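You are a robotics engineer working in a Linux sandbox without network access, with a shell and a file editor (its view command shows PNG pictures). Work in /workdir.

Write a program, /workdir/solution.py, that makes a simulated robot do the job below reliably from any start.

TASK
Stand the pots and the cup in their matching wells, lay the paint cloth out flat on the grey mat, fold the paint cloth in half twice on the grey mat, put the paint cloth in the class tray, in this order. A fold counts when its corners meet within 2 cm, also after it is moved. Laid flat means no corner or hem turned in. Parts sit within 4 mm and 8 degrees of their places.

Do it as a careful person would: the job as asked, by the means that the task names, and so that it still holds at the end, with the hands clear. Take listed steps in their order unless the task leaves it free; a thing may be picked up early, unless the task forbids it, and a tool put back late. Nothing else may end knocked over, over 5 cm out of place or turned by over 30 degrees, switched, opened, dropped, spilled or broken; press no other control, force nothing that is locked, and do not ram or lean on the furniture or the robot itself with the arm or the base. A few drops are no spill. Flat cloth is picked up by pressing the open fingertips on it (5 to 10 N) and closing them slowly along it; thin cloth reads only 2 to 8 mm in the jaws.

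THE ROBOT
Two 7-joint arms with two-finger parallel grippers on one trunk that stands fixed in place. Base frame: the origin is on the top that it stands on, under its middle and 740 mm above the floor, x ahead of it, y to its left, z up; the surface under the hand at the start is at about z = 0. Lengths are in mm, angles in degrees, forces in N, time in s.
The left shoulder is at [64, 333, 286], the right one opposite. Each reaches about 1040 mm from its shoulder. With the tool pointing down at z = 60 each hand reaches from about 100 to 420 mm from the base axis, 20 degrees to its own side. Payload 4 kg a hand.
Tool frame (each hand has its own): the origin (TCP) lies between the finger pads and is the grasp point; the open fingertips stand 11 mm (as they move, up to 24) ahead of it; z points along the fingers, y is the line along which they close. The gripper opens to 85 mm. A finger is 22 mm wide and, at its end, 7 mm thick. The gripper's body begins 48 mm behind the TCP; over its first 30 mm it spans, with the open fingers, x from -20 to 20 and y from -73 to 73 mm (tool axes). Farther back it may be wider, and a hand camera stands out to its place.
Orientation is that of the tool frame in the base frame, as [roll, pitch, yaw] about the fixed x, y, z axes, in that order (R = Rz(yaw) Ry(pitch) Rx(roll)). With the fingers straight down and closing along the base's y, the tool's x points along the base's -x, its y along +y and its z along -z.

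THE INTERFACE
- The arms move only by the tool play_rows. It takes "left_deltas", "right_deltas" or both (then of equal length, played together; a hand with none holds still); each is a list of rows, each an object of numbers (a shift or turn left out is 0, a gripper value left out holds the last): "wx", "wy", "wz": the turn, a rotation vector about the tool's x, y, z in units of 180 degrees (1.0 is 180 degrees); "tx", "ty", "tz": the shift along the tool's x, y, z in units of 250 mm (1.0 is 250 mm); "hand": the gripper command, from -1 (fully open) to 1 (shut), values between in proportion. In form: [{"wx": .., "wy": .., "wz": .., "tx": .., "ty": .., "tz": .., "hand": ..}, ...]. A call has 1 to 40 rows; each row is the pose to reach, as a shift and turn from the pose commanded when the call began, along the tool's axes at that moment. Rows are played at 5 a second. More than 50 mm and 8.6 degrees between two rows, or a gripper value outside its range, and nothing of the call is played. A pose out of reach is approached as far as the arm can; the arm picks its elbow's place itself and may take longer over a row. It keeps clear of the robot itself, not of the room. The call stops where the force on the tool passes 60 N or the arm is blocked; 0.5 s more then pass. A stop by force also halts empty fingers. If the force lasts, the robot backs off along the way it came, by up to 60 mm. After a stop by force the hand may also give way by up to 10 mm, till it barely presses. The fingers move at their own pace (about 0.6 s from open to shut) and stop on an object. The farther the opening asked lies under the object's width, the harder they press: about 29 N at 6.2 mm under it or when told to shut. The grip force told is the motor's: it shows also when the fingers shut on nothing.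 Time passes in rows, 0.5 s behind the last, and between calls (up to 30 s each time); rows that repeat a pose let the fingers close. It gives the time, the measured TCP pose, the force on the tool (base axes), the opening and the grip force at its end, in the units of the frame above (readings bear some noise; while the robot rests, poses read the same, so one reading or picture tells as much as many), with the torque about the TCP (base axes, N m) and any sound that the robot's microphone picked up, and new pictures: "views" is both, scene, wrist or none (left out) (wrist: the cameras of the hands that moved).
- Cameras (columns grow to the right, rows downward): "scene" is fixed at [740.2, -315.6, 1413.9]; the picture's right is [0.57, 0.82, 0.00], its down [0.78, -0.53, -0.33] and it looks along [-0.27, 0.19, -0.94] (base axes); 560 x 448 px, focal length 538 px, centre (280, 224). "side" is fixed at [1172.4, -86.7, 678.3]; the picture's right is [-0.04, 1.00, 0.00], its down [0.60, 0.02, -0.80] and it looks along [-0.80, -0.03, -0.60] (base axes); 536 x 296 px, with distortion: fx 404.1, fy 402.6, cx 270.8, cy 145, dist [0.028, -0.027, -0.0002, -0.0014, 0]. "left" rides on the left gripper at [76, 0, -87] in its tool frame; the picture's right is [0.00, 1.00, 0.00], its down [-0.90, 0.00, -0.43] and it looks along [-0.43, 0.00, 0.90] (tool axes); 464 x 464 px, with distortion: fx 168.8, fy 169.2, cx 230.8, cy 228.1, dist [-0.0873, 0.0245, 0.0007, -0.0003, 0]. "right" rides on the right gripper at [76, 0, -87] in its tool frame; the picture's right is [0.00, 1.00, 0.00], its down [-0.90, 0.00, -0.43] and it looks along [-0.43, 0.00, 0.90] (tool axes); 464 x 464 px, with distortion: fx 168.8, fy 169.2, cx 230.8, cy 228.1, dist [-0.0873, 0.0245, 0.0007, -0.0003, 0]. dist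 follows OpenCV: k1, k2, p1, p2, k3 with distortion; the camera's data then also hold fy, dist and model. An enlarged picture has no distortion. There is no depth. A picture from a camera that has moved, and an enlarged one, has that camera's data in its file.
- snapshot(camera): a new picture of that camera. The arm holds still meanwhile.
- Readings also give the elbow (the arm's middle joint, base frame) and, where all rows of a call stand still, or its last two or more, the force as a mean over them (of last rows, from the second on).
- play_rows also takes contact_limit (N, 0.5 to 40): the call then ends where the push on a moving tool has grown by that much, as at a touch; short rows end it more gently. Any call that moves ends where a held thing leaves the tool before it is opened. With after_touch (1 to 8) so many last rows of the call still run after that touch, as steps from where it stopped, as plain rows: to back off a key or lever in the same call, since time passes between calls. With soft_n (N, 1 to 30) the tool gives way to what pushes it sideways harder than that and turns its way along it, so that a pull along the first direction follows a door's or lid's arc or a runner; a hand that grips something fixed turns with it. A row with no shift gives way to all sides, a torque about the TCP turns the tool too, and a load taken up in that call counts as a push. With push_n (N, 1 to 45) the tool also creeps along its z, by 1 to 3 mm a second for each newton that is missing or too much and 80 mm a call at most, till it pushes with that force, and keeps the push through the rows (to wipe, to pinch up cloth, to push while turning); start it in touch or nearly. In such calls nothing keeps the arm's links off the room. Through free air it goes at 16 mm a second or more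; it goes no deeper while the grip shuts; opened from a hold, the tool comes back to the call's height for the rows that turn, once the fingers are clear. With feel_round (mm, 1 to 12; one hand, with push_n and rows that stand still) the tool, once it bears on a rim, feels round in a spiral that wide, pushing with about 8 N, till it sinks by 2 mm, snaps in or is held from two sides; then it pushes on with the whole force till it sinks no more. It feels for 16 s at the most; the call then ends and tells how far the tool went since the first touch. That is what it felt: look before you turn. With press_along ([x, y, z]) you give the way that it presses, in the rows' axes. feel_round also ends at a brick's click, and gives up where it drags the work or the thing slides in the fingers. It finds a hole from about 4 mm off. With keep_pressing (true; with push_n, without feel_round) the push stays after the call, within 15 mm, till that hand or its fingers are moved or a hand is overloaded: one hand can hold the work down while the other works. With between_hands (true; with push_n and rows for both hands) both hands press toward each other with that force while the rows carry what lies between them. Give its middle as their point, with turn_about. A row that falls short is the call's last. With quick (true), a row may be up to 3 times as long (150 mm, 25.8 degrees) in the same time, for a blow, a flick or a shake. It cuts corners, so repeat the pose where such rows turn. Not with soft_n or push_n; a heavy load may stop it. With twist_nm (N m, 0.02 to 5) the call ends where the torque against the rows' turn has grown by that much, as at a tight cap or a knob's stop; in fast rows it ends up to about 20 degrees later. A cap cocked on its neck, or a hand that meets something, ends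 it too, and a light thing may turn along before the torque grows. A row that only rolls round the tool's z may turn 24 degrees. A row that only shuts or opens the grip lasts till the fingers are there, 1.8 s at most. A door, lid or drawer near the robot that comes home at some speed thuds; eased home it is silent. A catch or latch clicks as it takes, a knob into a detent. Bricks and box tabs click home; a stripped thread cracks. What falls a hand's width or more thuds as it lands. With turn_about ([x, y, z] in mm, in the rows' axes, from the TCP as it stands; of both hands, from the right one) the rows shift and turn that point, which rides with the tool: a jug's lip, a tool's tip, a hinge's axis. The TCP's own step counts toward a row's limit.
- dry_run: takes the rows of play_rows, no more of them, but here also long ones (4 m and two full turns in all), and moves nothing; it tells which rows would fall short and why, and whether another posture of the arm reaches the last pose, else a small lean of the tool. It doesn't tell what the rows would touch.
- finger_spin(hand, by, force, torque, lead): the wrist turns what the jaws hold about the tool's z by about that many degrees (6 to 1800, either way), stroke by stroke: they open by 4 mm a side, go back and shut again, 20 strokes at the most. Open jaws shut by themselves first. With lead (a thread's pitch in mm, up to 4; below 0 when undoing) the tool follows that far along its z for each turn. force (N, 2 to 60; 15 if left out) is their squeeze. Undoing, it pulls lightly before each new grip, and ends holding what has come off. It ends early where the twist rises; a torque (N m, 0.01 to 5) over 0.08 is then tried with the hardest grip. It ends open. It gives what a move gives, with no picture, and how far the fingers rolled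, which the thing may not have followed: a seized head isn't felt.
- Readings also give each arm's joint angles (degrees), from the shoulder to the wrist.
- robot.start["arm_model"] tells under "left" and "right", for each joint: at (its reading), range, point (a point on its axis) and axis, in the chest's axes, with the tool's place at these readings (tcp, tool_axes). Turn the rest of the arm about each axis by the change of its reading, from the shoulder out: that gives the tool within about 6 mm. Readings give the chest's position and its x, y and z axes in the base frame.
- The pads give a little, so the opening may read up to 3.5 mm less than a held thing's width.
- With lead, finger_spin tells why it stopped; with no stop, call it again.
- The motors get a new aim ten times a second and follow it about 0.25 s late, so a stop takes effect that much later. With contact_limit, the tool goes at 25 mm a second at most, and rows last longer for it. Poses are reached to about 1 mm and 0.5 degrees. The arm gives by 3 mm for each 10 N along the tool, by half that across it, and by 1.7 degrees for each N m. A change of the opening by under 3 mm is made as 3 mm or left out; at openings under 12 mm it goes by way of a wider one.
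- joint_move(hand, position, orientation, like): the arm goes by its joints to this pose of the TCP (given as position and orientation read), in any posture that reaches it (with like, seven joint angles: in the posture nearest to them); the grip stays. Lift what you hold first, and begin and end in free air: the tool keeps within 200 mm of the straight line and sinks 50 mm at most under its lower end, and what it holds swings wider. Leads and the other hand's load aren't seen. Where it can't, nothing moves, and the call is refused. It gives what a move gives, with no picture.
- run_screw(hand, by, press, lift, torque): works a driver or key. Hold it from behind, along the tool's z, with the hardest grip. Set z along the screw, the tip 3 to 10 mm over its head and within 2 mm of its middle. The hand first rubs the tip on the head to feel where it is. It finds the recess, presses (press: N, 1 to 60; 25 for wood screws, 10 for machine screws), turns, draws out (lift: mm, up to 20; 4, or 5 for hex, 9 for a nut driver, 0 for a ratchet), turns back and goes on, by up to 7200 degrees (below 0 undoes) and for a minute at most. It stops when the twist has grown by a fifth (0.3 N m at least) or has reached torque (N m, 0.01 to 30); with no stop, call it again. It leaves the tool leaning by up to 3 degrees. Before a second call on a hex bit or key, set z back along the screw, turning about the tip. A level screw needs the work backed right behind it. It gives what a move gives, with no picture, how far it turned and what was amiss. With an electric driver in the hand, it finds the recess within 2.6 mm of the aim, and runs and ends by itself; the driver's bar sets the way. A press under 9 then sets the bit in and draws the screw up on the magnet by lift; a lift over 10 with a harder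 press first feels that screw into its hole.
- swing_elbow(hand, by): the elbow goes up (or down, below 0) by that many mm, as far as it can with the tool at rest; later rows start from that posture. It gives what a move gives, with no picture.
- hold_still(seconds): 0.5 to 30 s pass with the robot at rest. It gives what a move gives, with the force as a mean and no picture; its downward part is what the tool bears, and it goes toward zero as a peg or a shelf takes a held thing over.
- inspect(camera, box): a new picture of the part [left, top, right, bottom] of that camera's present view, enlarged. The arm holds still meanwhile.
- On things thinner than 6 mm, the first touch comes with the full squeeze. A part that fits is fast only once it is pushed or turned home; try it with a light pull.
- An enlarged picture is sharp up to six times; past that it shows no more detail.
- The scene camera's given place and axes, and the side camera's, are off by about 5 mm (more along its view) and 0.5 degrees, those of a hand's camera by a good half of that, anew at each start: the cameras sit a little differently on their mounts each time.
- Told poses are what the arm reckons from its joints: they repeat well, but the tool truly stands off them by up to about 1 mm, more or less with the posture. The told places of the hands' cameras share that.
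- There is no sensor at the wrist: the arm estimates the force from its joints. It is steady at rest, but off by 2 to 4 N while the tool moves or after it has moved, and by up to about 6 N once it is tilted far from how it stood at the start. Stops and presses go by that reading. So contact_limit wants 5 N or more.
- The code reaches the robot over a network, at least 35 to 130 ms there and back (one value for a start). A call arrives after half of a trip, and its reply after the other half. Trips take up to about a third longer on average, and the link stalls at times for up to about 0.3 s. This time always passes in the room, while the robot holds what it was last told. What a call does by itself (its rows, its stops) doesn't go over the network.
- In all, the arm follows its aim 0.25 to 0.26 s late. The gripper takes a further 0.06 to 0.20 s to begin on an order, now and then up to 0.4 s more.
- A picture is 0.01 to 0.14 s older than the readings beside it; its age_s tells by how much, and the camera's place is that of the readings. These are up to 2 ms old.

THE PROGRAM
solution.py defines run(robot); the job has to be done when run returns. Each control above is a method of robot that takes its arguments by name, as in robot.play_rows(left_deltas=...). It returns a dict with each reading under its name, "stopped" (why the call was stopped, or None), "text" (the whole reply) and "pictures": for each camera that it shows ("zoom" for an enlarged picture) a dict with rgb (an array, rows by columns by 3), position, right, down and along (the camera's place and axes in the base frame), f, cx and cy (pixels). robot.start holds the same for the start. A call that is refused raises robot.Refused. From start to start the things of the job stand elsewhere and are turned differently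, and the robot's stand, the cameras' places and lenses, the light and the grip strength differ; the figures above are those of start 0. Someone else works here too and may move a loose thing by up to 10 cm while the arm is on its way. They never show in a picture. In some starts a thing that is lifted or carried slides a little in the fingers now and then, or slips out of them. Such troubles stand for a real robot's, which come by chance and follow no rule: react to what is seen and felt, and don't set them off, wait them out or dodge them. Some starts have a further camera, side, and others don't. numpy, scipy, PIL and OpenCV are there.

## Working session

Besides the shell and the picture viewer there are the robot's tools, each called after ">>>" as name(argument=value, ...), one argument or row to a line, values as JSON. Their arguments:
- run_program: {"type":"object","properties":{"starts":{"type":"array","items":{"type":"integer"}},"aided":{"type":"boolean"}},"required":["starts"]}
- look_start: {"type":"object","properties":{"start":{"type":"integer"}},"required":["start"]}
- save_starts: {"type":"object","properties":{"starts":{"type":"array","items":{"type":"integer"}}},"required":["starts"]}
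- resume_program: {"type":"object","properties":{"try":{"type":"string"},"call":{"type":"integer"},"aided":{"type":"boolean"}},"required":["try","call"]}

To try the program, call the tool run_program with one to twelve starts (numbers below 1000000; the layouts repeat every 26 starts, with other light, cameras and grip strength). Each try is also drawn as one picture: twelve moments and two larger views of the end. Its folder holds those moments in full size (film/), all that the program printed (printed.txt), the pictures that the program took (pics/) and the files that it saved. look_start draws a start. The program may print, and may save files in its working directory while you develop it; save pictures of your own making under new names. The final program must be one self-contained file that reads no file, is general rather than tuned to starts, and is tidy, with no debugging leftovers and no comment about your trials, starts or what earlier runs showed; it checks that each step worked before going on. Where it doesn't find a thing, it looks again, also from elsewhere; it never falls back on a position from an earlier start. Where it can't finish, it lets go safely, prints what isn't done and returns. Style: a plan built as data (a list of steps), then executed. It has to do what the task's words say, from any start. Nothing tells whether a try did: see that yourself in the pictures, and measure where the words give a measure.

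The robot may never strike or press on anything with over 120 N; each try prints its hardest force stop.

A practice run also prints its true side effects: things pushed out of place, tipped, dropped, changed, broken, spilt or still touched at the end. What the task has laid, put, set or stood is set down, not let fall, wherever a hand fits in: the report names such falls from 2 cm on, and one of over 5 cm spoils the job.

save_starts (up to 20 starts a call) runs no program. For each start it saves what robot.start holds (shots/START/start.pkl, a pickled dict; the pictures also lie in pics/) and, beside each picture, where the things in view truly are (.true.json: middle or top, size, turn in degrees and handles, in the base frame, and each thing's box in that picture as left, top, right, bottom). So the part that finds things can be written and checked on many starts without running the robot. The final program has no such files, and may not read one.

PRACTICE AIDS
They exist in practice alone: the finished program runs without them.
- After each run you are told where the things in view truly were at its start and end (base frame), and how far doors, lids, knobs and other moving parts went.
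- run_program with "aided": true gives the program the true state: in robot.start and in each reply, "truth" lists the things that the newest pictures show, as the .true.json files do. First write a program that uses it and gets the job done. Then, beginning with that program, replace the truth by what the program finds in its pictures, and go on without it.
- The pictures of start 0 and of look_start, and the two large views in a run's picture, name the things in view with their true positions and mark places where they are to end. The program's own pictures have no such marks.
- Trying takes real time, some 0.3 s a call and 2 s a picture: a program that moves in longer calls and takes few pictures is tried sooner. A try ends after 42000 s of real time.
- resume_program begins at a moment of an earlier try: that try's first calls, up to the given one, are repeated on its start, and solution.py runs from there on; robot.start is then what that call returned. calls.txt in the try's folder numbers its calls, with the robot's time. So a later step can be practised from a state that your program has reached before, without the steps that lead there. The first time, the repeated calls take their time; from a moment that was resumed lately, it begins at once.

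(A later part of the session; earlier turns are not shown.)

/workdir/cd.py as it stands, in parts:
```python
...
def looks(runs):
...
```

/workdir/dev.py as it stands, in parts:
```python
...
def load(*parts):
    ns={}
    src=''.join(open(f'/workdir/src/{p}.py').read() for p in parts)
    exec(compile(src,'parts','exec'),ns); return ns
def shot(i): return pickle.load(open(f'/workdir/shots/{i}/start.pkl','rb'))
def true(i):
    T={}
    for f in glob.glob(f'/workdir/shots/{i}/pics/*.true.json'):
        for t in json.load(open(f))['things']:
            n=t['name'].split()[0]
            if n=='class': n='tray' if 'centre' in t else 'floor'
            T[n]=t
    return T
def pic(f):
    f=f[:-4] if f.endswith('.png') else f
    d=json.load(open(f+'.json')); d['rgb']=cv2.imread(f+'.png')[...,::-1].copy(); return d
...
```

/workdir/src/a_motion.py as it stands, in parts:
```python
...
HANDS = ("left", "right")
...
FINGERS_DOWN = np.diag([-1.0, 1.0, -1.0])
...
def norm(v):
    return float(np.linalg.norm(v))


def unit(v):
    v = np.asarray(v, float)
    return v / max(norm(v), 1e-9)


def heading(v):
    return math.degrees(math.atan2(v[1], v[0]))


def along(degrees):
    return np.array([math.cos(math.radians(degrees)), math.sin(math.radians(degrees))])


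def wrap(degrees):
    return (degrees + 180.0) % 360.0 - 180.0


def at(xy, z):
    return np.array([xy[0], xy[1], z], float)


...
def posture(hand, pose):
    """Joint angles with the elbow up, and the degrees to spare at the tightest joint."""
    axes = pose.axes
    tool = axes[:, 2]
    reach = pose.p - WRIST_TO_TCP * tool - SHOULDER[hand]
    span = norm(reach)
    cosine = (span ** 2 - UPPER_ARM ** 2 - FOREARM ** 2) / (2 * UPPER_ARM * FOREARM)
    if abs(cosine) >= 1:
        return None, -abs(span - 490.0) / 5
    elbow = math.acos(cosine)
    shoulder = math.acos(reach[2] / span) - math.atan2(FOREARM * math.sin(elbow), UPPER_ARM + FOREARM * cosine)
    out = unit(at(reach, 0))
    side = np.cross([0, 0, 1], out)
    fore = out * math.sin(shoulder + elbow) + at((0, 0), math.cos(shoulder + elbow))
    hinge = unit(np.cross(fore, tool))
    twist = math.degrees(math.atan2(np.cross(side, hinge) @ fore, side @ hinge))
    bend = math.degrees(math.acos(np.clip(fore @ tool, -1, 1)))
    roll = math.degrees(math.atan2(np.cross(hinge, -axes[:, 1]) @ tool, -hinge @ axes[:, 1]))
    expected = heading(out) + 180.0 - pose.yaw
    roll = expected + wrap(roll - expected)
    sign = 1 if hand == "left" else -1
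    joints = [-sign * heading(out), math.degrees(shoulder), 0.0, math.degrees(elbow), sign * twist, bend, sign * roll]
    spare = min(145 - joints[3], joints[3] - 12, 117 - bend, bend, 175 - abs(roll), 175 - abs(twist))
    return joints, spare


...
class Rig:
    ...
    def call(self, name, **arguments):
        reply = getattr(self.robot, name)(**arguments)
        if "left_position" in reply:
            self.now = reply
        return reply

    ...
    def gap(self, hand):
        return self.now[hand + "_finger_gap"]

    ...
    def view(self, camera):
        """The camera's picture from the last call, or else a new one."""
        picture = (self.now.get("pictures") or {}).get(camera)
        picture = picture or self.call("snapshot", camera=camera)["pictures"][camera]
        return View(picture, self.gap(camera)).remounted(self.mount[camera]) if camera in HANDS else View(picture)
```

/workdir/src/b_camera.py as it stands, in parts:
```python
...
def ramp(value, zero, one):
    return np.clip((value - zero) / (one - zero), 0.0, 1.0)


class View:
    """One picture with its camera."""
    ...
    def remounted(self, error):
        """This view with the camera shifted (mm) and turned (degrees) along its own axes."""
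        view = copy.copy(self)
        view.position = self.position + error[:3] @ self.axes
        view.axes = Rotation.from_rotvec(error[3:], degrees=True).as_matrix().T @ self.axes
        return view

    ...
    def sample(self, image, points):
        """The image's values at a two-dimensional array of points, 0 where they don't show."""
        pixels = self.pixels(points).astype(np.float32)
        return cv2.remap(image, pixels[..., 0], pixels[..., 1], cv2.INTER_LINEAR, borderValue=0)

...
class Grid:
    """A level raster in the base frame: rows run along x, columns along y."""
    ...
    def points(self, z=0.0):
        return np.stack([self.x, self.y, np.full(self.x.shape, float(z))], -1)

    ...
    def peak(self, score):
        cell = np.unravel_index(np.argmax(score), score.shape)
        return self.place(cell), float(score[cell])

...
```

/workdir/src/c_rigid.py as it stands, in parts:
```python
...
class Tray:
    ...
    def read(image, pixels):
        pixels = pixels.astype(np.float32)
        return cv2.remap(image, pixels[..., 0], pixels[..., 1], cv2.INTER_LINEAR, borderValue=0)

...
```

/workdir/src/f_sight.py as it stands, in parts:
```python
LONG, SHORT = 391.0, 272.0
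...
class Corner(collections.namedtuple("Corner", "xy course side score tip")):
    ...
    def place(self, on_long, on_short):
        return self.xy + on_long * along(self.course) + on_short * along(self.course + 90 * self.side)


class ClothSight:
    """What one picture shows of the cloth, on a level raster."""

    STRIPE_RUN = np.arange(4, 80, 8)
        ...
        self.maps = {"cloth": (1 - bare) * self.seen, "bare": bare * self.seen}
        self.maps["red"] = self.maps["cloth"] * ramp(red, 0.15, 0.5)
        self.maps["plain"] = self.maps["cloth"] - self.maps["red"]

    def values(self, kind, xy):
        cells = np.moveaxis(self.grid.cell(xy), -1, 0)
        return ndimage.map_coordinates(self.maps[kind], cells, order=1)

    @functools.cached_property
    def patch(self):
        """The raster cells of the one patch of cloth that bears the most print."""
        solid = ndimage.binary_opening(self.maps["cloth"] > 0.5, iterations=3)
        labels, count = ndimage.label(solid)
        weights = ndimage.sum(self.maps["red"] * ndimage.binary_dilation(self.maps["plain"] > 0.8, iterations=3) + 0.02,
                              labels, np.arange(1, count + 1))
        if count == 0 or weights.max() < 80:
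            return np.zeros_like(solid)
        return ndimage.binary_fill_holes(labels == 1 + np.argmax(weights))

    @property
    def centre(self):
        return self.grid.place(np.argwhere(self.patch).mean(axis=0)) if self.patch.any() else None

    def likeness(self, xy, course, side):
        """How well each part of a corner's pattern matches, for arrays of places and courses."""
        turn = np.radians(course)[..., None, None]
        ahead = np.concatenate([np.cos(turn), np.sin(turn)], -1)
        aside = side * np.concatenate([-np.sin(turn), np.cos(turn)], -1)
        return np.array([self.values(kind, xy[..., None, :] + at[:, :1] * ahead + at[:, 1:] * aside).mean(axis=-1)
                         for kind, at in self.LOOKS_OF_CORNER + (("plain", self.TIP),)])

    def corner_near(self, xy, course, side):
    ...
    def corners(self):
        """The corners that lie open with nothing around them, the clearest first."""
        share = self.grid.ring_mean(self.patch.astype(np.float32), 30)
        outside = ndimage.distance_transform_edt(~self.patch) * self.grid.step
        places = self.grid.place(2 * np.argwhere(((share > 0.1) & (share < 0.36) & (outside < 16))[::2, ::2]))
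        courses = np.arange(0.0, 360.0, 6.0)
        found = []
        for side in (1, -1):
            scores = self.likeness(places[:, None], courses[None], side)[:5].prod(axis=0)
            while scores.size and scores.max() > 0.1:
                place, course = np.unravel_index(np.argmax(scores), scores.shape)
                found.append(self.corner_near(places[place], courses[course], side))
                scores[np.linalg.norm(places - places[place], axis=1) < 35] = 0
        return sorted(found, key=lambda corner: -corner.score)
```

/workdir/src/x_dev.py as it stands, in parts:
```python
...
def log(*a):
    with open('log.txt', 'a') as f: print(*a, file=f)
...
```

View /workdir/v/a.png

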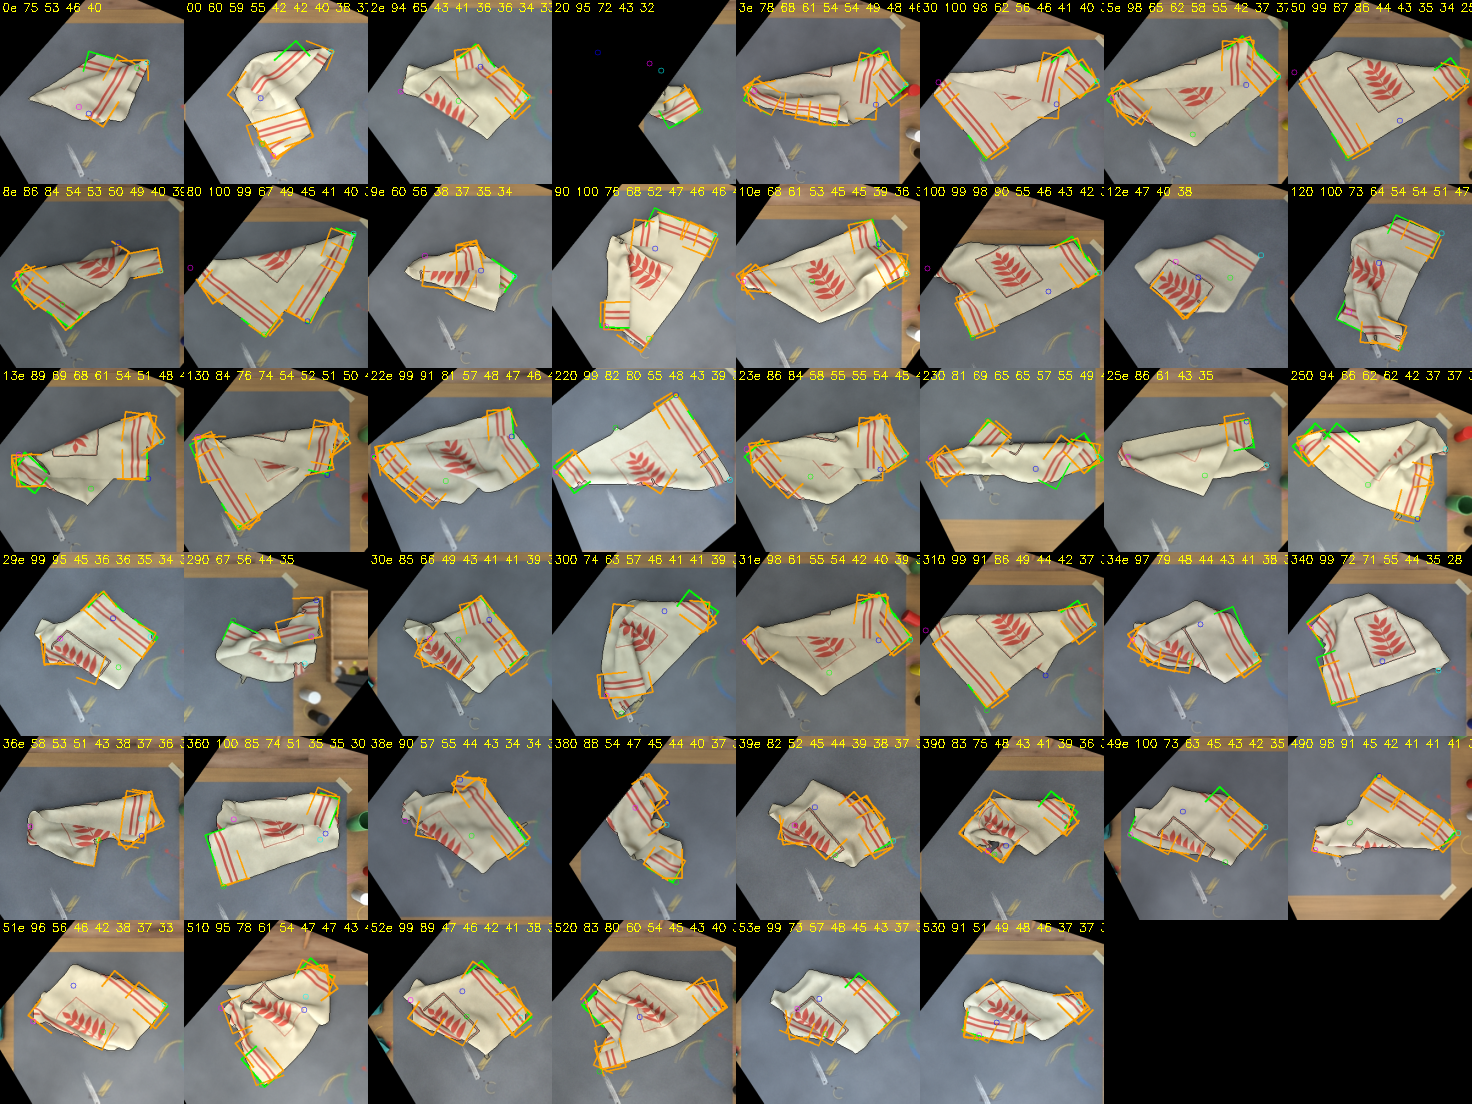

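```bash
cd /workdir; sed -n 1,66p src/d_pots.py; sed -n 87,183p src/d_pots.py; cat fake.py | head -70; cat t10.py
```

```text
CAMERA_ON_TOOL = np.array([76.0, 0.0, -87.0])
PARK = {"left": Pose((400, 540, 330), 150), "right": Pose((460, -470, 330), 110)}
REST = Pose((420, -250, 250), 180)
ROBOT_POSTS = np.array([(0, 0, 48, 50), (52, -11, 15, 105), (52, 11, 15, 105), (25, 0, 28, 105), (-10, 0, 28, 200),
                        (-50, 0, 32, 400), (-100, 0, 50, 900), (60, -330, 58, 340), (60, 330, 58, 340)], float)
SURVEY_LOOKS = [[((400, -330), 90), ((290, -130), 130)],
                [((520, -150), 90), ((360, -430), 60), ((230, -30), 170)],
                [((560, -400), 120), ((400, 50), 120), ((300, -200), 200)]]
TILTS = (0, -4, 4, *range(-56, -7, 8), *range(8, 57, 8))


def other(hand):
    return HANDS[hand == "left"]


def look_pose(hand, target, height, yaw):
    """The pose in which the hand's camera stands straight over a place."""
    pose = Pose((0, 0, 0), yaw)
    return wound(hand, pose.but(p=at(target, height) - pose.axes @ CAMERA_ON_TOOL))


def tool_pose(hand, point, yaw, tilt, depth):
    """The pose with a point this far ahead of the TCP, tilted about the line along which the jaws close."""
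    pose = Pose((0, 0, 0), yaw, tilt * along(yaw))
    return wound(hand, pose.but(p=point - depth * pose.axes[:, 2]))


@functools.lru_cache
def hand_balls(gap):
    """Balls (x, y, z, radius in the tool frame) that cover the open hand and the wrist."""
    balls = [(0, 0, -68, 21), (76, 0, -87, 25), (40, 0, -100, 25), (0, 0, -112, 38), (0, 0, -145, 46),
             (0, 0, -190, 50), (60, 0, -170, 35), (0, 0, -250, 50), (0, 0, -310, 60)]
    for side in (-1, 1):
        balls += [(x, side * (gap / 2 + 3.5), z, 4) for x in (-8, 0, 8) for z in (20, 12)]
        balls += [(0, side * (gap / 2 + 6), -2, 12), (0, side * (gap / 2 + 16), -32, 18)]
        balls += [(0, side * y, -68, 21) for y in (25, 48)]
    return np.array(balls, float)


def clearance(pose, gap, posts):
    """The least room between the hand and upright posts (x, y, radius, top)."""
    balls = hand_balls(gap)
    centres = pose.p + balls[:, :3] @ pose.axes.T
    beside = np.hypot(centres[:, :1] - posts[:, 0], centres[:, 1:2] - posts[:, 1]) - posts[:, 2]
    above = centres[:, 2:] - posts[:, 3]
    distance = np.where((beside > 0) | (above > 0), np.hypot(np.maximum(beside, 0), np.maximum(above, 0)),
                        np.maximum(beside, above))
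    return float((distance - balls[:, 3:]).min(initial=1000.0))


def cloth_posts(views):
    """Upright posts that fill the heap of cloth."""
    grid = Grid(*TABLE, 4.0)
    seen = [view.sample(view.clear, grid.points()) for view in views]
    tops = np.zeros(grid.x.shape)
    for z in (5, 20, 35):
        cloth = [view.sample(np.maximum(view.paints["beige"], view.paints["red"]), grid.points(z)) for view in views]
        likely = np.min([1 - shown * (1 - share) for shown, share in zip(seen, cloth)], axis=0) * np.max(seen, axis=0)
        labels, _ = ndimage.label(ndimage.binary_opening(cv2.blur(likely, (3, 3)) > 0.4, np.ones((3, 3))))
        tops[labels == 1 + np.argmax(np.bincount(labels.ravel(), minlength=2)[1:])] = z + 10
    tops = np.maximum(tops, np.minimum(80, 8 * ndimage.distance_transform_edt(tops > 0)))
    keep = (tops > 0) & (np.indices(tops.shape) % 2 == 0).all(axis=0)
    return np.column_stack([grid.x[keep], grid.y[keep], np.full(keep.sum(), 7.0), tops[keep]])


class PotWork:
    """Stands the pots and the cup in their wells."""

    def __init__(self, rig):
        self.rig = rig
        self.tray = None
        self.lies = {}
        self.stood = set()
        self.upset = set()
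        self.ruled_out = collections.defaultdict(list)
        self.cloth = np.zeros((0, 4))

    def way_to(self, hand, pose):
        """A way for the hand that stays above everything on the table."""
        here = self.rig.pose(hand)
        if norm((pose.p - here.p)[:2]) < 15 and abs(pose.yaw - here.yaw) < 15:
            return [pose]
        lifted = here.but(z=max(here.p[2], 115))
        return [lifted] + swing(hand, lifted, pose.but(z=max(pose.p[2], 115))) + [pose]

    def look(self, hand, pose, gap=None):
        self.rig.move({hand: self.way_to(hand, pose)}, gap=gap, rest=1, views="wrist")
        return self.rig.view(hand)

    def park(self, hand):
        if norm(self.rig.pose(hand).p - PARK[hand].p) > 30:
            self.rig.move({hand: self.way_to(hand, PARK[hand])})

    def barred(self, vessel):
        """Circles in which the vessel isn't looked for from afar."""
        wells = [(*self.tray.well(v), 36) for v in POTS + [CUP] if v is vessel or vessel not in self.upset]
        return wells + [post[:3] for post in ROBOT_POSTS] + self.ruled_out[vessel]

    def survey(self, looks):
        """Looks over the table from above and notes where the vessels and the cloth are."""
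        rig, views = self.rig, []
        for target, yaw in looks:
            here = {hand: rig.pose(hand) for hand in HANDS}
            goal = {"right": look_pose("right", target, 400, yaw), "left": PARK["left"]}
            rig.move({hand: [here[hand].but(z=max(here[hand].p[2], 150)), goal[hand]] for hand in HANDS},
                     gap=FULL_GAP, rest=1, views="wrist")
            views.append(rig.view("right"))
        self.cloth = cloth_posts(views)
        self.tray = self.tray or find_tray(views)
        for vessel in (set(POTS + [CUP]) - self.stood) if self.tray else ():
            place, sure = find_vessel(views, vessel, Grid(*TABLE, 3.0), self.barred(vessel))
            log("survey", vessel.name, place, round(sure, 2), true_xy(rig, vessel))  #D
            if sure > 0.35:
                self.lies[vessel] = Lie(at(place, vessel.height / 2), UP, 0.0)

    def look_at_tray(self, yaw, height=205.0):
        view = self.look("right", look_pose("right", self.tray.dots()[2], height, yaw))
        dots = find_dots(view, self.tray, 10)
        if len(dots) < 3:
            self.tray = find_tray([view]) or self.tray
            dots = find_dots(view, self.tray, 10)
        return view, dots

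    def find_wells(self):
        """Finds the tray; its marks, seen closely from several sides, also tell how the camera sits."""
        for looks in SURVEY_LOOKS:
            self.survey(looks)
            sightings = []
            for yaw, height in ((90, 260), (90, 190), (175, 190), (260, 200)) if self.tray else ():
                view, dots = self.look_at_tray(yaw, height)
                if len(dots) >= 3:
                    sightings.append((view, dots))
                    self.tray = fit_tray(self.tray, sightings[-1:], False)[0]
            if len(sightings) >= 2:
                tray, mount, miss = fit_tray(self.tray, sightings, True)
                log("tray", tray.centre.round(2), round(tray.yaw, 2), tray.paints, mount.round(2), miss)  #D
                if miss < 2:
                    self.tray, self.rig.mount["right"] = tray, mount
                    return
            self.tray = None
        raise Trouble("the tray's wells weren't found")

    def check_tray(self):
        """Looks where the tray is now, and returns that view."""
        yaw = self.tray.yaw + (90 if self.rig.pose("right").yaw < 180 else 270)
        for height in (205, 380, 205):
            view, dots = self.look_at_tray(yaw, height)
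            if len(dots) >= 3 and height < 300:
                tray = fit_tray(self.tray, [(view, dots)], False)[0]
                log("  tray check", len(dots), (tray.dots() - self.tray.dots())[[0, 4], :2].round(1).tolist())  #D
                if np.abs(tray.dots() - self.tray.dots()).max() > 0.8:
                    self.tray = tray
                break
        return view

    def tray_stays(self):
        """Whether the marks that show past the held vessel are still where they were."""
        view = self.rig.view("right")
        misses = [norm(pixel - view.pixels(self.tray.dots()[k])) for k, pixel in find_dots(view, self.tray, 10).items()]
        log("  dots", np.round(misses, 2))  #D
        return bool(misses) and np.median(misses) < 2.5

"""kinematic stand-in for the robot (no physics)"""
import numpy as np, dev, copy
from scipy.spatial.transform import Rotation as Ro
class Fake:
    class Refused(Exception): pass
    def __init__(s, i, S):
        s.S=S; s.start=dev.shot(i); s.st={k:v for k,v in s.start.items() if k not in('pictures','arm_model')}; s.st['stopped']=None; s.st['text']=''
        s.yaw={h:S.Rig(s).pose(h).yaw for h in S.HANDS}; s.worst=99
    def _set(s,h,p,R):
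        S=s.S; s.st[h+'_position']=[round(float(v),2) for v in p]; s.st[h+'_orientation']=list(Ro.from_matrix(R).as_euler('xyz',degrees=True))
        up=-R[:,2]; pose=S.Pose(p,0,S.unit(up[:2])*np.degrees(np.arccos(min(up[2],1)))); y=S.heading((pose.axes@S.FINGERS_DOWN).T@-R[:,0])
        s.yaw[h]+=S.wrap(y-s.yaw[h]); j,sp=S.posture(h,pose.but(yaw=s.yaw[h]))
        if sp<0: print('   !! out of reach',h,np.round(p),round(s.yaw[h]),pose.lean.round(),round(sp),None if j is None else np.round(j))
        if j: s.st[h+'_joint angles']=j
    def play_rows(s,**k):
        for h in s.S.HANDS:
            rows=k.get(h+'_deltas')
            if not rows: continue
            p=np.array(s.st[h+'_position']); R=Ro.from_euler('xyz',s.st[h+'_orientation'],degrees=True).as_matrix(); lp,lR=p,R
            for r in rows:
                q=p+R@np.array([r['tx'],r['ty'],r['tz']])*250; Q=R@Ro.from_rotvec(np.array([r['wx'],r['wy'],r['wz']])*np.pi).as_matrix()
                if np.linalg.norm(q-lp)>50.01 or np.degrees(Ro.from_matrix(lR.T@Q).magnitude())>8.61: print('   !! row too long',np.linalg.norm(q-lp),np.degrees(Ro.from_matrix(lR.T@Q).magnitude()))
                s._set(h,q,Q); lp,lR=q,Q
                if 'hand' in r: s.st[h+'_finger_gap']=max((1-r['hand'])*42.5,2.0)
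            n=len(rows)
        s.st['t']=round(s.st['t']+n*0.2+0.6,1)
        return dict(s.st)
    def joint_move(s,hand,position,orientation,like):
        s.yaw[hand]=s.S.wound(hand,s.S.Pose(position,orientation[2]+180)).yaw
        s._set(hand,np.array(position),Ro.from_euler('xyz',orientation,degrees=True).as_matrix()); return dict(s.st)
    def dry_run(s,**k): return {'text':'ok'}
    def inspect(s,**k): return {}
    def snapshot(s,**k): return {}
import sys; sys.path.insert(0,'/workdir')
import solution as S, numpy as np, dev, time, os, fake
for i in (0,10,22,2,23,25,16):
    os.makedirs(f'/tmp/x_start{i}',exist_ok=True); os.chdir(f'/tmp/x_start{i}')
    R=fake.Fake(i,S); T=dev.true(i); mat=np.array(T['grey']['top'])[:2]; R.start['truth']=[T['grey']]; R.snapshot=lambda **k:{'truth':[T['tray']]}
    y0=np.clip(0,mat[1]-50,mat[1]+50); y=mat[1]
    def rect(cx,cy,a,b): return [(cx-a,cy+b),(cx-a,cy-b),(cx+a,cy-b),(cx+a,cy+b)]
    states={'kite':[(480,y-30),(440,y-230),(400,y-150),(440,y+240)],'pass0':[(550,y0+80),(330,y0-237),(550,y0-80),(330,y0+237)],
      'pass1':rect(435,y0,135,195),'pass2':rect(435,y0,135,195),'fold1':[(300,y+10),(300,y+10),(570,y+10),(570,y+10)],'fold2':[(500,y+10)]*4,'tray':[(0,0)]*4}
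    cur=[np.array(T['paint']['own_corners']),np.array(T['paint']['centre'])]
    def log(*a):
        if a[0]=='LOOK':
            C=np.array(states[a[1]],float); cur[:]=[np.c_[C,np.zeros(4)],np.r_[C.mean(0),0]]
        if not str(a[0]).startswith(('     .','   dry','       !','PINCH','SPAN','MISM','LOOK')): print(*a)
    def truth(g,*a): g.open=0.99; return cur
    S.log=log; S.truth=truth
    print('=====',i,mat); t=time.time(); S.run(R); print(time.time()-t)
```

```bash
cd /workdir; cat runs/019_start31/pics/$(ls runs/019_start31/pics | grep zoom.json | head -1); echo; cat runs/01[49]_start*/log.txt | grep '^       !' | sed 's/[0-9.]\+/N/g' | cut -c1-150 | sort | uniq -c | sort -rn | head -20; grep -B1 PINCH runs/019_start31/log.txt | cut -c1-210 | tail -12
```

```text
{"position": [428.1, 157.8, 450.2], "right": [0.801, -0.5987, 0.0027], "down": [-0.5428, -0.7243, 0.4252], "along": [-0.2526, -0.3421, -0.9051], "f": 279.4, "cx": 229.6, "cy": 391.2, "age_s": 0.037}
     68        ! stops so far: N, the hardest at N N
     47        ! stopped in row N (right hand): the force on the tool changed by as much as was asked; the commanded pose now lies on the row's line, as far a
     34        ! stopped in row N (left hand): the force on the tool changed by as much as was asked; the commanded pose now lies on the row's line, as far al
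      2        ! stopped in row N (right hand): the held thing left the tool; the commanded pose is now the measured one
      2        ! stopped in row N (right hand): the arm was blocked (hand on the other arm); the commanded pose is now the measured one
      2        ! stopped in row N (left hand): the force on the tool passed its limit at N N (the readings are from after the stop) (hand on the other arm); t
      1        ! stops so far: N
      1        ! stopped in row N (right hand): the force on the tool passed its limit at N N (the readings are from after the stop); the commanded pose is no
      1        ! stopped in row N (left hand): the force on the tool passed its limit at N N (the readings are from after the stop); the commanded pose is now
      1        ! heard: thud
--
     . t=74.8 R618 l:[374.7,176.0,25.8] F[-1,4,5] g2.9 q[24,35,-2,125,3,20,-68] r:[530.6,-17.8,26.7] F[3,-3,4] g2.9 q[26,53,-15,80,16,49,-6] 
PINCH 42 {'left': 2.9, 'right': 2.9}
--
     . t=104.1 R859 r:[305.1,120.7,26.2] F[2,1,5] g2.3 q[38,55,-40,91,44,50,85] l:[542.6,122.3,25.7] F[2,0,4] g2.3 q[20,48,-5,90,6,42,-28] 
PINCH 52 {'right': 2.3, 'left': 2.3}
--
     . t=136.1 R1177 l:[424.8,108.2,28.2] F[2,2,1] g3.6 q[24,38,0,116,-29,23,-88] r:[428.0,-42.4,28.0] F[1,0,3] g4.8 q[31,41,0,109,-23,26,-99] 
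PINCH 52 {'left': 3.6, 'right': 4.8}
--
     . t=158.8 R1452 l:[391.3,107.8,29.2] F[0,0,13] g7.2 q[18,37,-7,123,-34,17,-82] r:[394.7,-44.8,30.9] F[0,-1,11] g7.2 q[27,39,-6,117,-29,19,-93] 
PINCH regrip {'left': 7.2, 'right': 7.2}
```

```bash
cd /workdir; python3 - <<'E'
s=open('src/a_motion.py').read()
s=s.replace('''    @property
    def axes(self):
        tilt = Rotation.from_rotvec([-self.lean[1], self.lean[0], 0.0], degrees=True)
        return (tilt * Rotation.from_euler("z", self.yaw, degrees=True)).as_matrix() @ FINGERS_DOWN
''','''    @functools.cached_property
    def axes(self):
        tilt = cv2.Rodrigues(np.radians([-self.lean[1], self.lean[0], 0.0]))[0]
        return tilt @ cv2.Rodrigues(np.radians([0.0, 0.0, self.yaw]))[0] @ FINGERS_DOWN
''')
s=s.replace('''def wrap(degrees):''','''def cross(a, b):
    return np.array([a[1] * b[2] - a[2] * b[1], a[2] * b[0] - a[0] * b[2], a[0] * b[1] - a[1] * b[0]])


def wrap(degrees):''').replace('np.cross(','cross(')
s=s.replace('''        picture = picture or self.call("snapshot", camera=camera)["pictures"][camera]
        return View(picture, self.gap(camera)).remounted(self.mount[camera]) if camera in HANDS else View(picture)
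''','''        return self.as_view(camera, picture or self.call("snapshot", camera=camera)["pictures"][camera])

    def as_view(self, camera, picture):
        return View(picture, self.gap(camera)).remounted(self.mount[camera]) if camera in HANDS else View(picture)

    def zoom(self, camera, centre, radius):
        """An enlarged picture of a circle on the table."""
        view = self.view(camera)
        pixels = view.pixels([at(centre + radius * along(turn), 0) for turn in range(0, 360, 30)])
        size = view.rgb.shape[1::-1]
        box = np.clip([pixels.min(axis=0), pixels.max(axis=0)], 0, size).round().astype(int).ravel().tolist()
        return self.as_view(camera, self.call("inspect", camera=camera, box=box)["pictures"]["zoom"])
''')
open('src/a_motion.py','w').write(s)

s=open('src/f_sight.py').read()
s=s.replace("while scores.size and scores.max() > 0.1:","while scores.size and scores.max() > 0.15:")
s=s.replace("        return sorted(found, key=lambda corner: -corner.score)\n",'''        return sorted((corner for corner in found if corner.sure > 0.55), key=lambda corner: -corner.sure)

    def hems(self):
        """Pairs of open corners with a whole hem between them, and that hem's length."""
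        for first, second in itertools.combinations(self.corners, 2):
            line = second.xy - first.xy
            for length, turn in ((LONG, 0), (SHORT, 90)):
                askew = max(abs(wrap(first.course + turn * first.side - heading(line))),
                            abs(wrap(second.course + turn * second.side - heading(-line))))
                if first.side != second.side and -45 < norm(line) - length < 12 and askew < 25:
                    yield first, second, length

    def flat_corners(self):
        """The four corners, in turn and beginning with a long hem, if the whole cloth lies flat; else None."""
        whole = [corner for corner in self.corners if corner.score > 0.75 and corner.tip > 0.7]
        for first in whole:
            wanted = [first.place(*at) for at in ((0, 0), (LONG, 0), (LONG, SHORT), (0, SHORT))]
            quad = np.array([min((corner.xy for corner in whole), key=lambda xy: norm(xy - p)) for p in wanted])
            sides = np.linalg.norm(quad - np.roll(quad, -1, axis=0), axis=1)
            log("   sides", (sides - [LONG, SHORT] * 2).round(1))  #D
            if np.abs(sides - [LONG, SHORT] * 2).max() < 9:
                rim = quad + 14 * np.array([unit(quad.mean(axis=0) - xy) for xy in quad])
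                cover = [self.values("cloth", np.linspace(a, b, 60)) for a, b in zip(rim, np.roll(rim, -1, axis=0))]
                if ndimage.uniform_filter1d(np.concatenate(cover), 6).min() > 0.5:
                    return quad
        return None

    def outline(self):
        """The corners, in turn, of the four straight lines that fit the patch's rim."""
        rims, _ = cv2.findContours(self.patch.astype(np.uint8), cv2.RETR_EXTERNAL, cv2.CHAIN_APPROX_NONE)
        rim = self.grid.place(max(rims, key=len)[:, 0, ::-1]).astype(np.float32)
        quad = cv2.boxPoints(cv2.minAreaRect(rim)).astype(float)
        for reach in (25, 8):
            lines = []
            for a, b in zip(quad, np.roll(quad, -1, axis=0)):
                way = unit(b - a)
                on, off = (rim - a) @ way, (rim - a) @ (-way[1], way[0])
                near = rim[(np.abs(off) < reach) & (on > 12) & (on < norm(b - a) - 12)]
                fit = cv2.fitLine(near, cv2.DIST_HUBER, 0, 0.01, 0.01).ravel() if len(near) > 20 else (*way, *a)
                lines.append(cross((fit[2], fit[3], 1), (fit[2] + fit[0], fit[3] + fit[1], 1)))
            meets = np.array([cross(lines[k - 1], lines[k]) for k in range(4)], float)
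            quad = meets[:, :2] / meets[:, 2:]
        return quad + [unit(xy - quad.mean(axis=0)) for xy in quad]


Mat = collections.namedtuple("Mat", "centre far edge")
MAT_SIZE = np.array([500.0, 540.0])


def find_mat(view):
    """The grey mat's middle, the x of its far side and that of the table's edge beyond it (or None)."""
    grid = Grid((0, -500), (950, 700), 3.0)
    seen = view.sample(view.clear, grid.points())
    red, blue, light = (view.sample(tone, grid.points()) for tone in view.tones)
    grey = ramp(blue, -0.08, -0.02) * ramp(np.abs(red + 0.04), 0.16, 0.10) * ramp(np.abs(light + 0.1), 0.6, 0.4)
    wood = ramp(red, 0.10, 0.16) * ramp(blue, -0.15, -0.25)
    size = (MAT_SIZE / grid.step).round().astype(int)
    score = cv2.blur(((grey - wood) * seen).astype(np.float32), tuple(size[::-1]), borderType=cv2.BORDER_CONSTANT)
    centre, share = grid.peak(score)
    if share < 0.3:
        return None
    far = centre[0] + MAT_SIZE[0] / 2
    beside = (np.abs(grid.y - centre[1]) < 220) & (seen > 0.99)
    profile = (blue * beside).sum(axis=1) / np.maximum(beside.sum(axis=1), 1)
    rise = np.convolve(profile, [0.25] * 4 + [0] + [-0.25] * 4, "same")
    rise *= (grid.x[:, 0] > far + 15) & (ndimage.minimum_filter1d(beside.sum(axis=1), 11) > 40)
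    return Mat(centre, far, grid.x[np.argmax(rise), 0] if rise.max() > 0.06 else None)
''')
s=s.replace('''        return self.xy + on_long * along(self.course) + on_short * along(self.course + 90 * self.side)
''','''        return self.xy + on_long * along(self.course) + on_short * along(self.course + 90 * self.side)

    @property
    def sure(self):
        return self.score - 0.3 * (1 - self.tip)
''')
open('src/f_sight.py','w').write(s)
E
cat > t14.py <<'E'
import dev,cd,numpy as np,cv2,sys,glob
ns=dev.load('a_motion','b_camera','f_sight'); ns['log']=lambda *a:None
E=[]
for i in range(40):
    s=dev.shot(i); m=np.array(dev.true(i)['grey']['top'])[:2]
    M=ns['find_mat'](ns['View'](s['pictures']['scene'])); E.append((*(M.centre-m),(M.edge or 0)-m[0]) if M else (999,999,999))
print('scene',np.round(E).astype(int).tolist())
E=[]
for L in cd.looks(['014','019']):
    m=np.array(dev.true(L['start']%26)['grey']['top'])[:2]
    if L['tag']=='kite':
        n=int(L['f'].split('/')[-1][:3]); f=[f for f in sorted(glob.glob(L['f'].rsplit('/',1)[0]+'/*_right.png')) if int(f.split('/')[-1][:3])<n][-1]
        M=ns['find_mat'](ns['View'](dev.pic(f),85)); E.append((*(M.centre-m),(M.edge or 0)-m[0]) if M else (999,999,999))
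print('wrist',np.round(E).astype(int).tolist())
for L in cd.looks(['014','019']):
    C=L['C'][:,:2]; w=max(abs(np.linalg.norm(C[i]-C[j])-l) for i,j,l in ((0,1,391),(2,3,391),(1,2,272),(0,3,272)))
    if L['tag'].startswith('pass') and L['open']>0.9:
        S=ns['ClothSight'](ns['View'](dev.pic(L['f'])),L['c']); q=S.flat_corners()
        print(L['start'],L['tag'][-1],L['open'],round(w),'FLAT' if q is not None else '-',[int(h[2]) for h in S.hems()],end=' | ')
E
python3 t14.py
```

```text
scene [[-11, 1, 538], [7, 20, 298], [-2, 6, 538], [10, 5, 538], [4, -13, 538], [-2, 2, 538], [-8, 2, -410], [-5, 4, 538], [19, -4, 310], [-8, 2, 538], [0, 6, 288], [-9, 0, 588], [4, 14, -410], [22, -4, 538], [-6, -12, 588], [-5, -7, 280], [7, 11, 538], [1, 2, 292], [-2, -7, 283], [3, 2, 588], [-2, 5, 289], [10, 12, 538], [12, -1, 588], [1, 12, 538], [6, 8, 294], [12, 4, 303], [-5, -5, 538], [-8, 2, 538], [-8, 15, 538], [-2, -7, 538], [22, 11, 538], [-5, 2, 289], [1, -10, 538], [-5, 10, 538], [7, 17, 301], [10, 11, 301], [-18, -6, 588], [-3, 3, 588], [-2, 2, 538], [-5, 11, 283]]
wrist [[-5, -2, 286], [1, -3, 292], [-2, -1, 283], [1, 2, 292], [-5, -1, 286], [1, -1, 292], [0, 6, 288], [-8, 8, 280], [-2, 8, 289], [3, -1, 291], [1, -6, 289], [0, -2, 294], [-5, 5, 283], [-5, 2, 283], [7, 2, 295], [-2, 2, 289], [0, 3, 291], [1, 5, 301], [4, 8, 292], [-2, 9, 286], [-6, -2, 285], [4, -2, 295], [-2, 2, 286]]
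0 1 1.0 8 - [391, 272, 272, 391] | 0 2 1.0 16 - [391, 272, 272, 391] | 0 3 0.99 20 - [391, 272] | 3 1 0.97 31 - [391, 272, 272, 391] | 5 1 0.99 32 - [391, 272, 272, 391] | 5 3 0.93 54 - [272] | 8 2 0.99 5 - [391, 272, 272, 391] | 10 1 0.97 26 - [272, 391, 391, 272] | 10 2 1.0 17 - [272, 391, 391, 272] | 10 3 0.92 47 - [272] | 12 1 0.95 23 - [272, 391] | 12 2 0.97 32 - [391, 272, 391] | 12 3 0.98 24 - [391, 272] | 22 1 0.92 77 - [] | 23 2 0.91 54 - [272, 391, 391, 272] | 23 3 0.93 37 - [272, 391, 391, 272] | 30 2 0.93 30 - [272, 391, 391, 272] | 30 3 0.95 41 - [272, 391] | 30 4 0.96 28 - [272, 391] | 31 1 0.97 8 - [272, 391, 391, 272] | 36 4 0.96 34 - [272, 391] | 52 1 0.91 73 - [272, 391] | 52 3 0.95 60 - [272, 391] | 52 4 0.95 60 - [272, 391] | 53 2 0.98 26 - [391, 272] | 53 3 0.91 66 - [272] | 53 4 0.93 49 - [] | 
```

```bash
cd /workdir; sed -i 's/    rise \*= (grid.x\[:, 0\] > far + 15) \& /    rise *= (np.abs(grid.x[:, 0] - far - 95) < 80) \& /' src/f_sight.py; cat > t14.py <<'E'
import dev,cd,numpy as np,cv2,sys,glob
ns=dev.load('a_motion','b_camera','f_sight'); ns['log']=print
for L in cd.looks(['014','019']):
    if (L['start'],L['tag']) in ((8,'pass2'),(0,'pass1'),(31,'pass1'),(10,'pass2')):
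        S=ns['ClothSight'](ns['View'](dev.pic(L['f'])),L['c']); print([(k.xy.round().tolist(),round(k.score,2),round(k.tip,2)) for k in S.corners],L['C'][:,:2].tolist()); q=S.flat_corners()
E
python3 t14.py
```

```text
[([303.0, 253.0], 1.0, 1.0), ([300.0, -142.0], 0.98, 0.98), ([576.0, 252.0], 0.94, 1.0), ([576.0, -136.0], 0.99, 0.65)] [[306.0, 254.0], [303.0, -135.0], [578.0, -127.0], [578.0, 256.0]]
   sides [   4.  -272.    89.4    1. ]
   sides [   4.     1.    89.4 -272. ]
   sides [  89.4 -272.     4.     1. ]
[([314.0, 333.0], 1.0, 1.0), ([565.0, -82.0], 0.99, 0.99), ([291.0, -65.0], 0.99, 1.0), ([585.0, 314.0], 0.64, 0.75)] [[321.0, 333.0], [294.0, -59.0], [567.0, -76.0], [587.0, 314.0]]
   sides [   8.2    3.2   94.9 -272. ]
   sides [  94.9 -272.     8.2    3.2]
   sides [   8.2 -272.    94.9    3.2]
[([292.0, 365.0], 1.0, 1.0), ([575.0, -21.0], 1.0, 1.0), ([565.0, 374.0], 0.81, 1.0), ([301.0, -27.0], 1.0, 0.0)] [[293.0, 358.0], [319.0, -15.0], [579.0, -22.0], [566.0, 371.0]]
   sides [  86.9 -272.     3.6    0.7]
   sides [   3.6    0.7   86.9 -272. ]
   sides [   3.6 -272.    86.9    0.7]
[([294.0, -75.0], 0.99, 1.0), ([564.0, -76.0], 0.99, 1.0), ([568.0, 317.0], 0.95, 0.54), ([296.0, 317.0], 0.76, 1.0)] [[290.0, 314.0], [290.0, -76.0], [557.0, -74.0], [554.0, 319.0]]
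   sides [   0.7 -272.    83.9   -2.1]
   sides [  83.9 -272.     0.7   -2.1]
   sides [   0.7   -2.1   83.9 -272. ]
```

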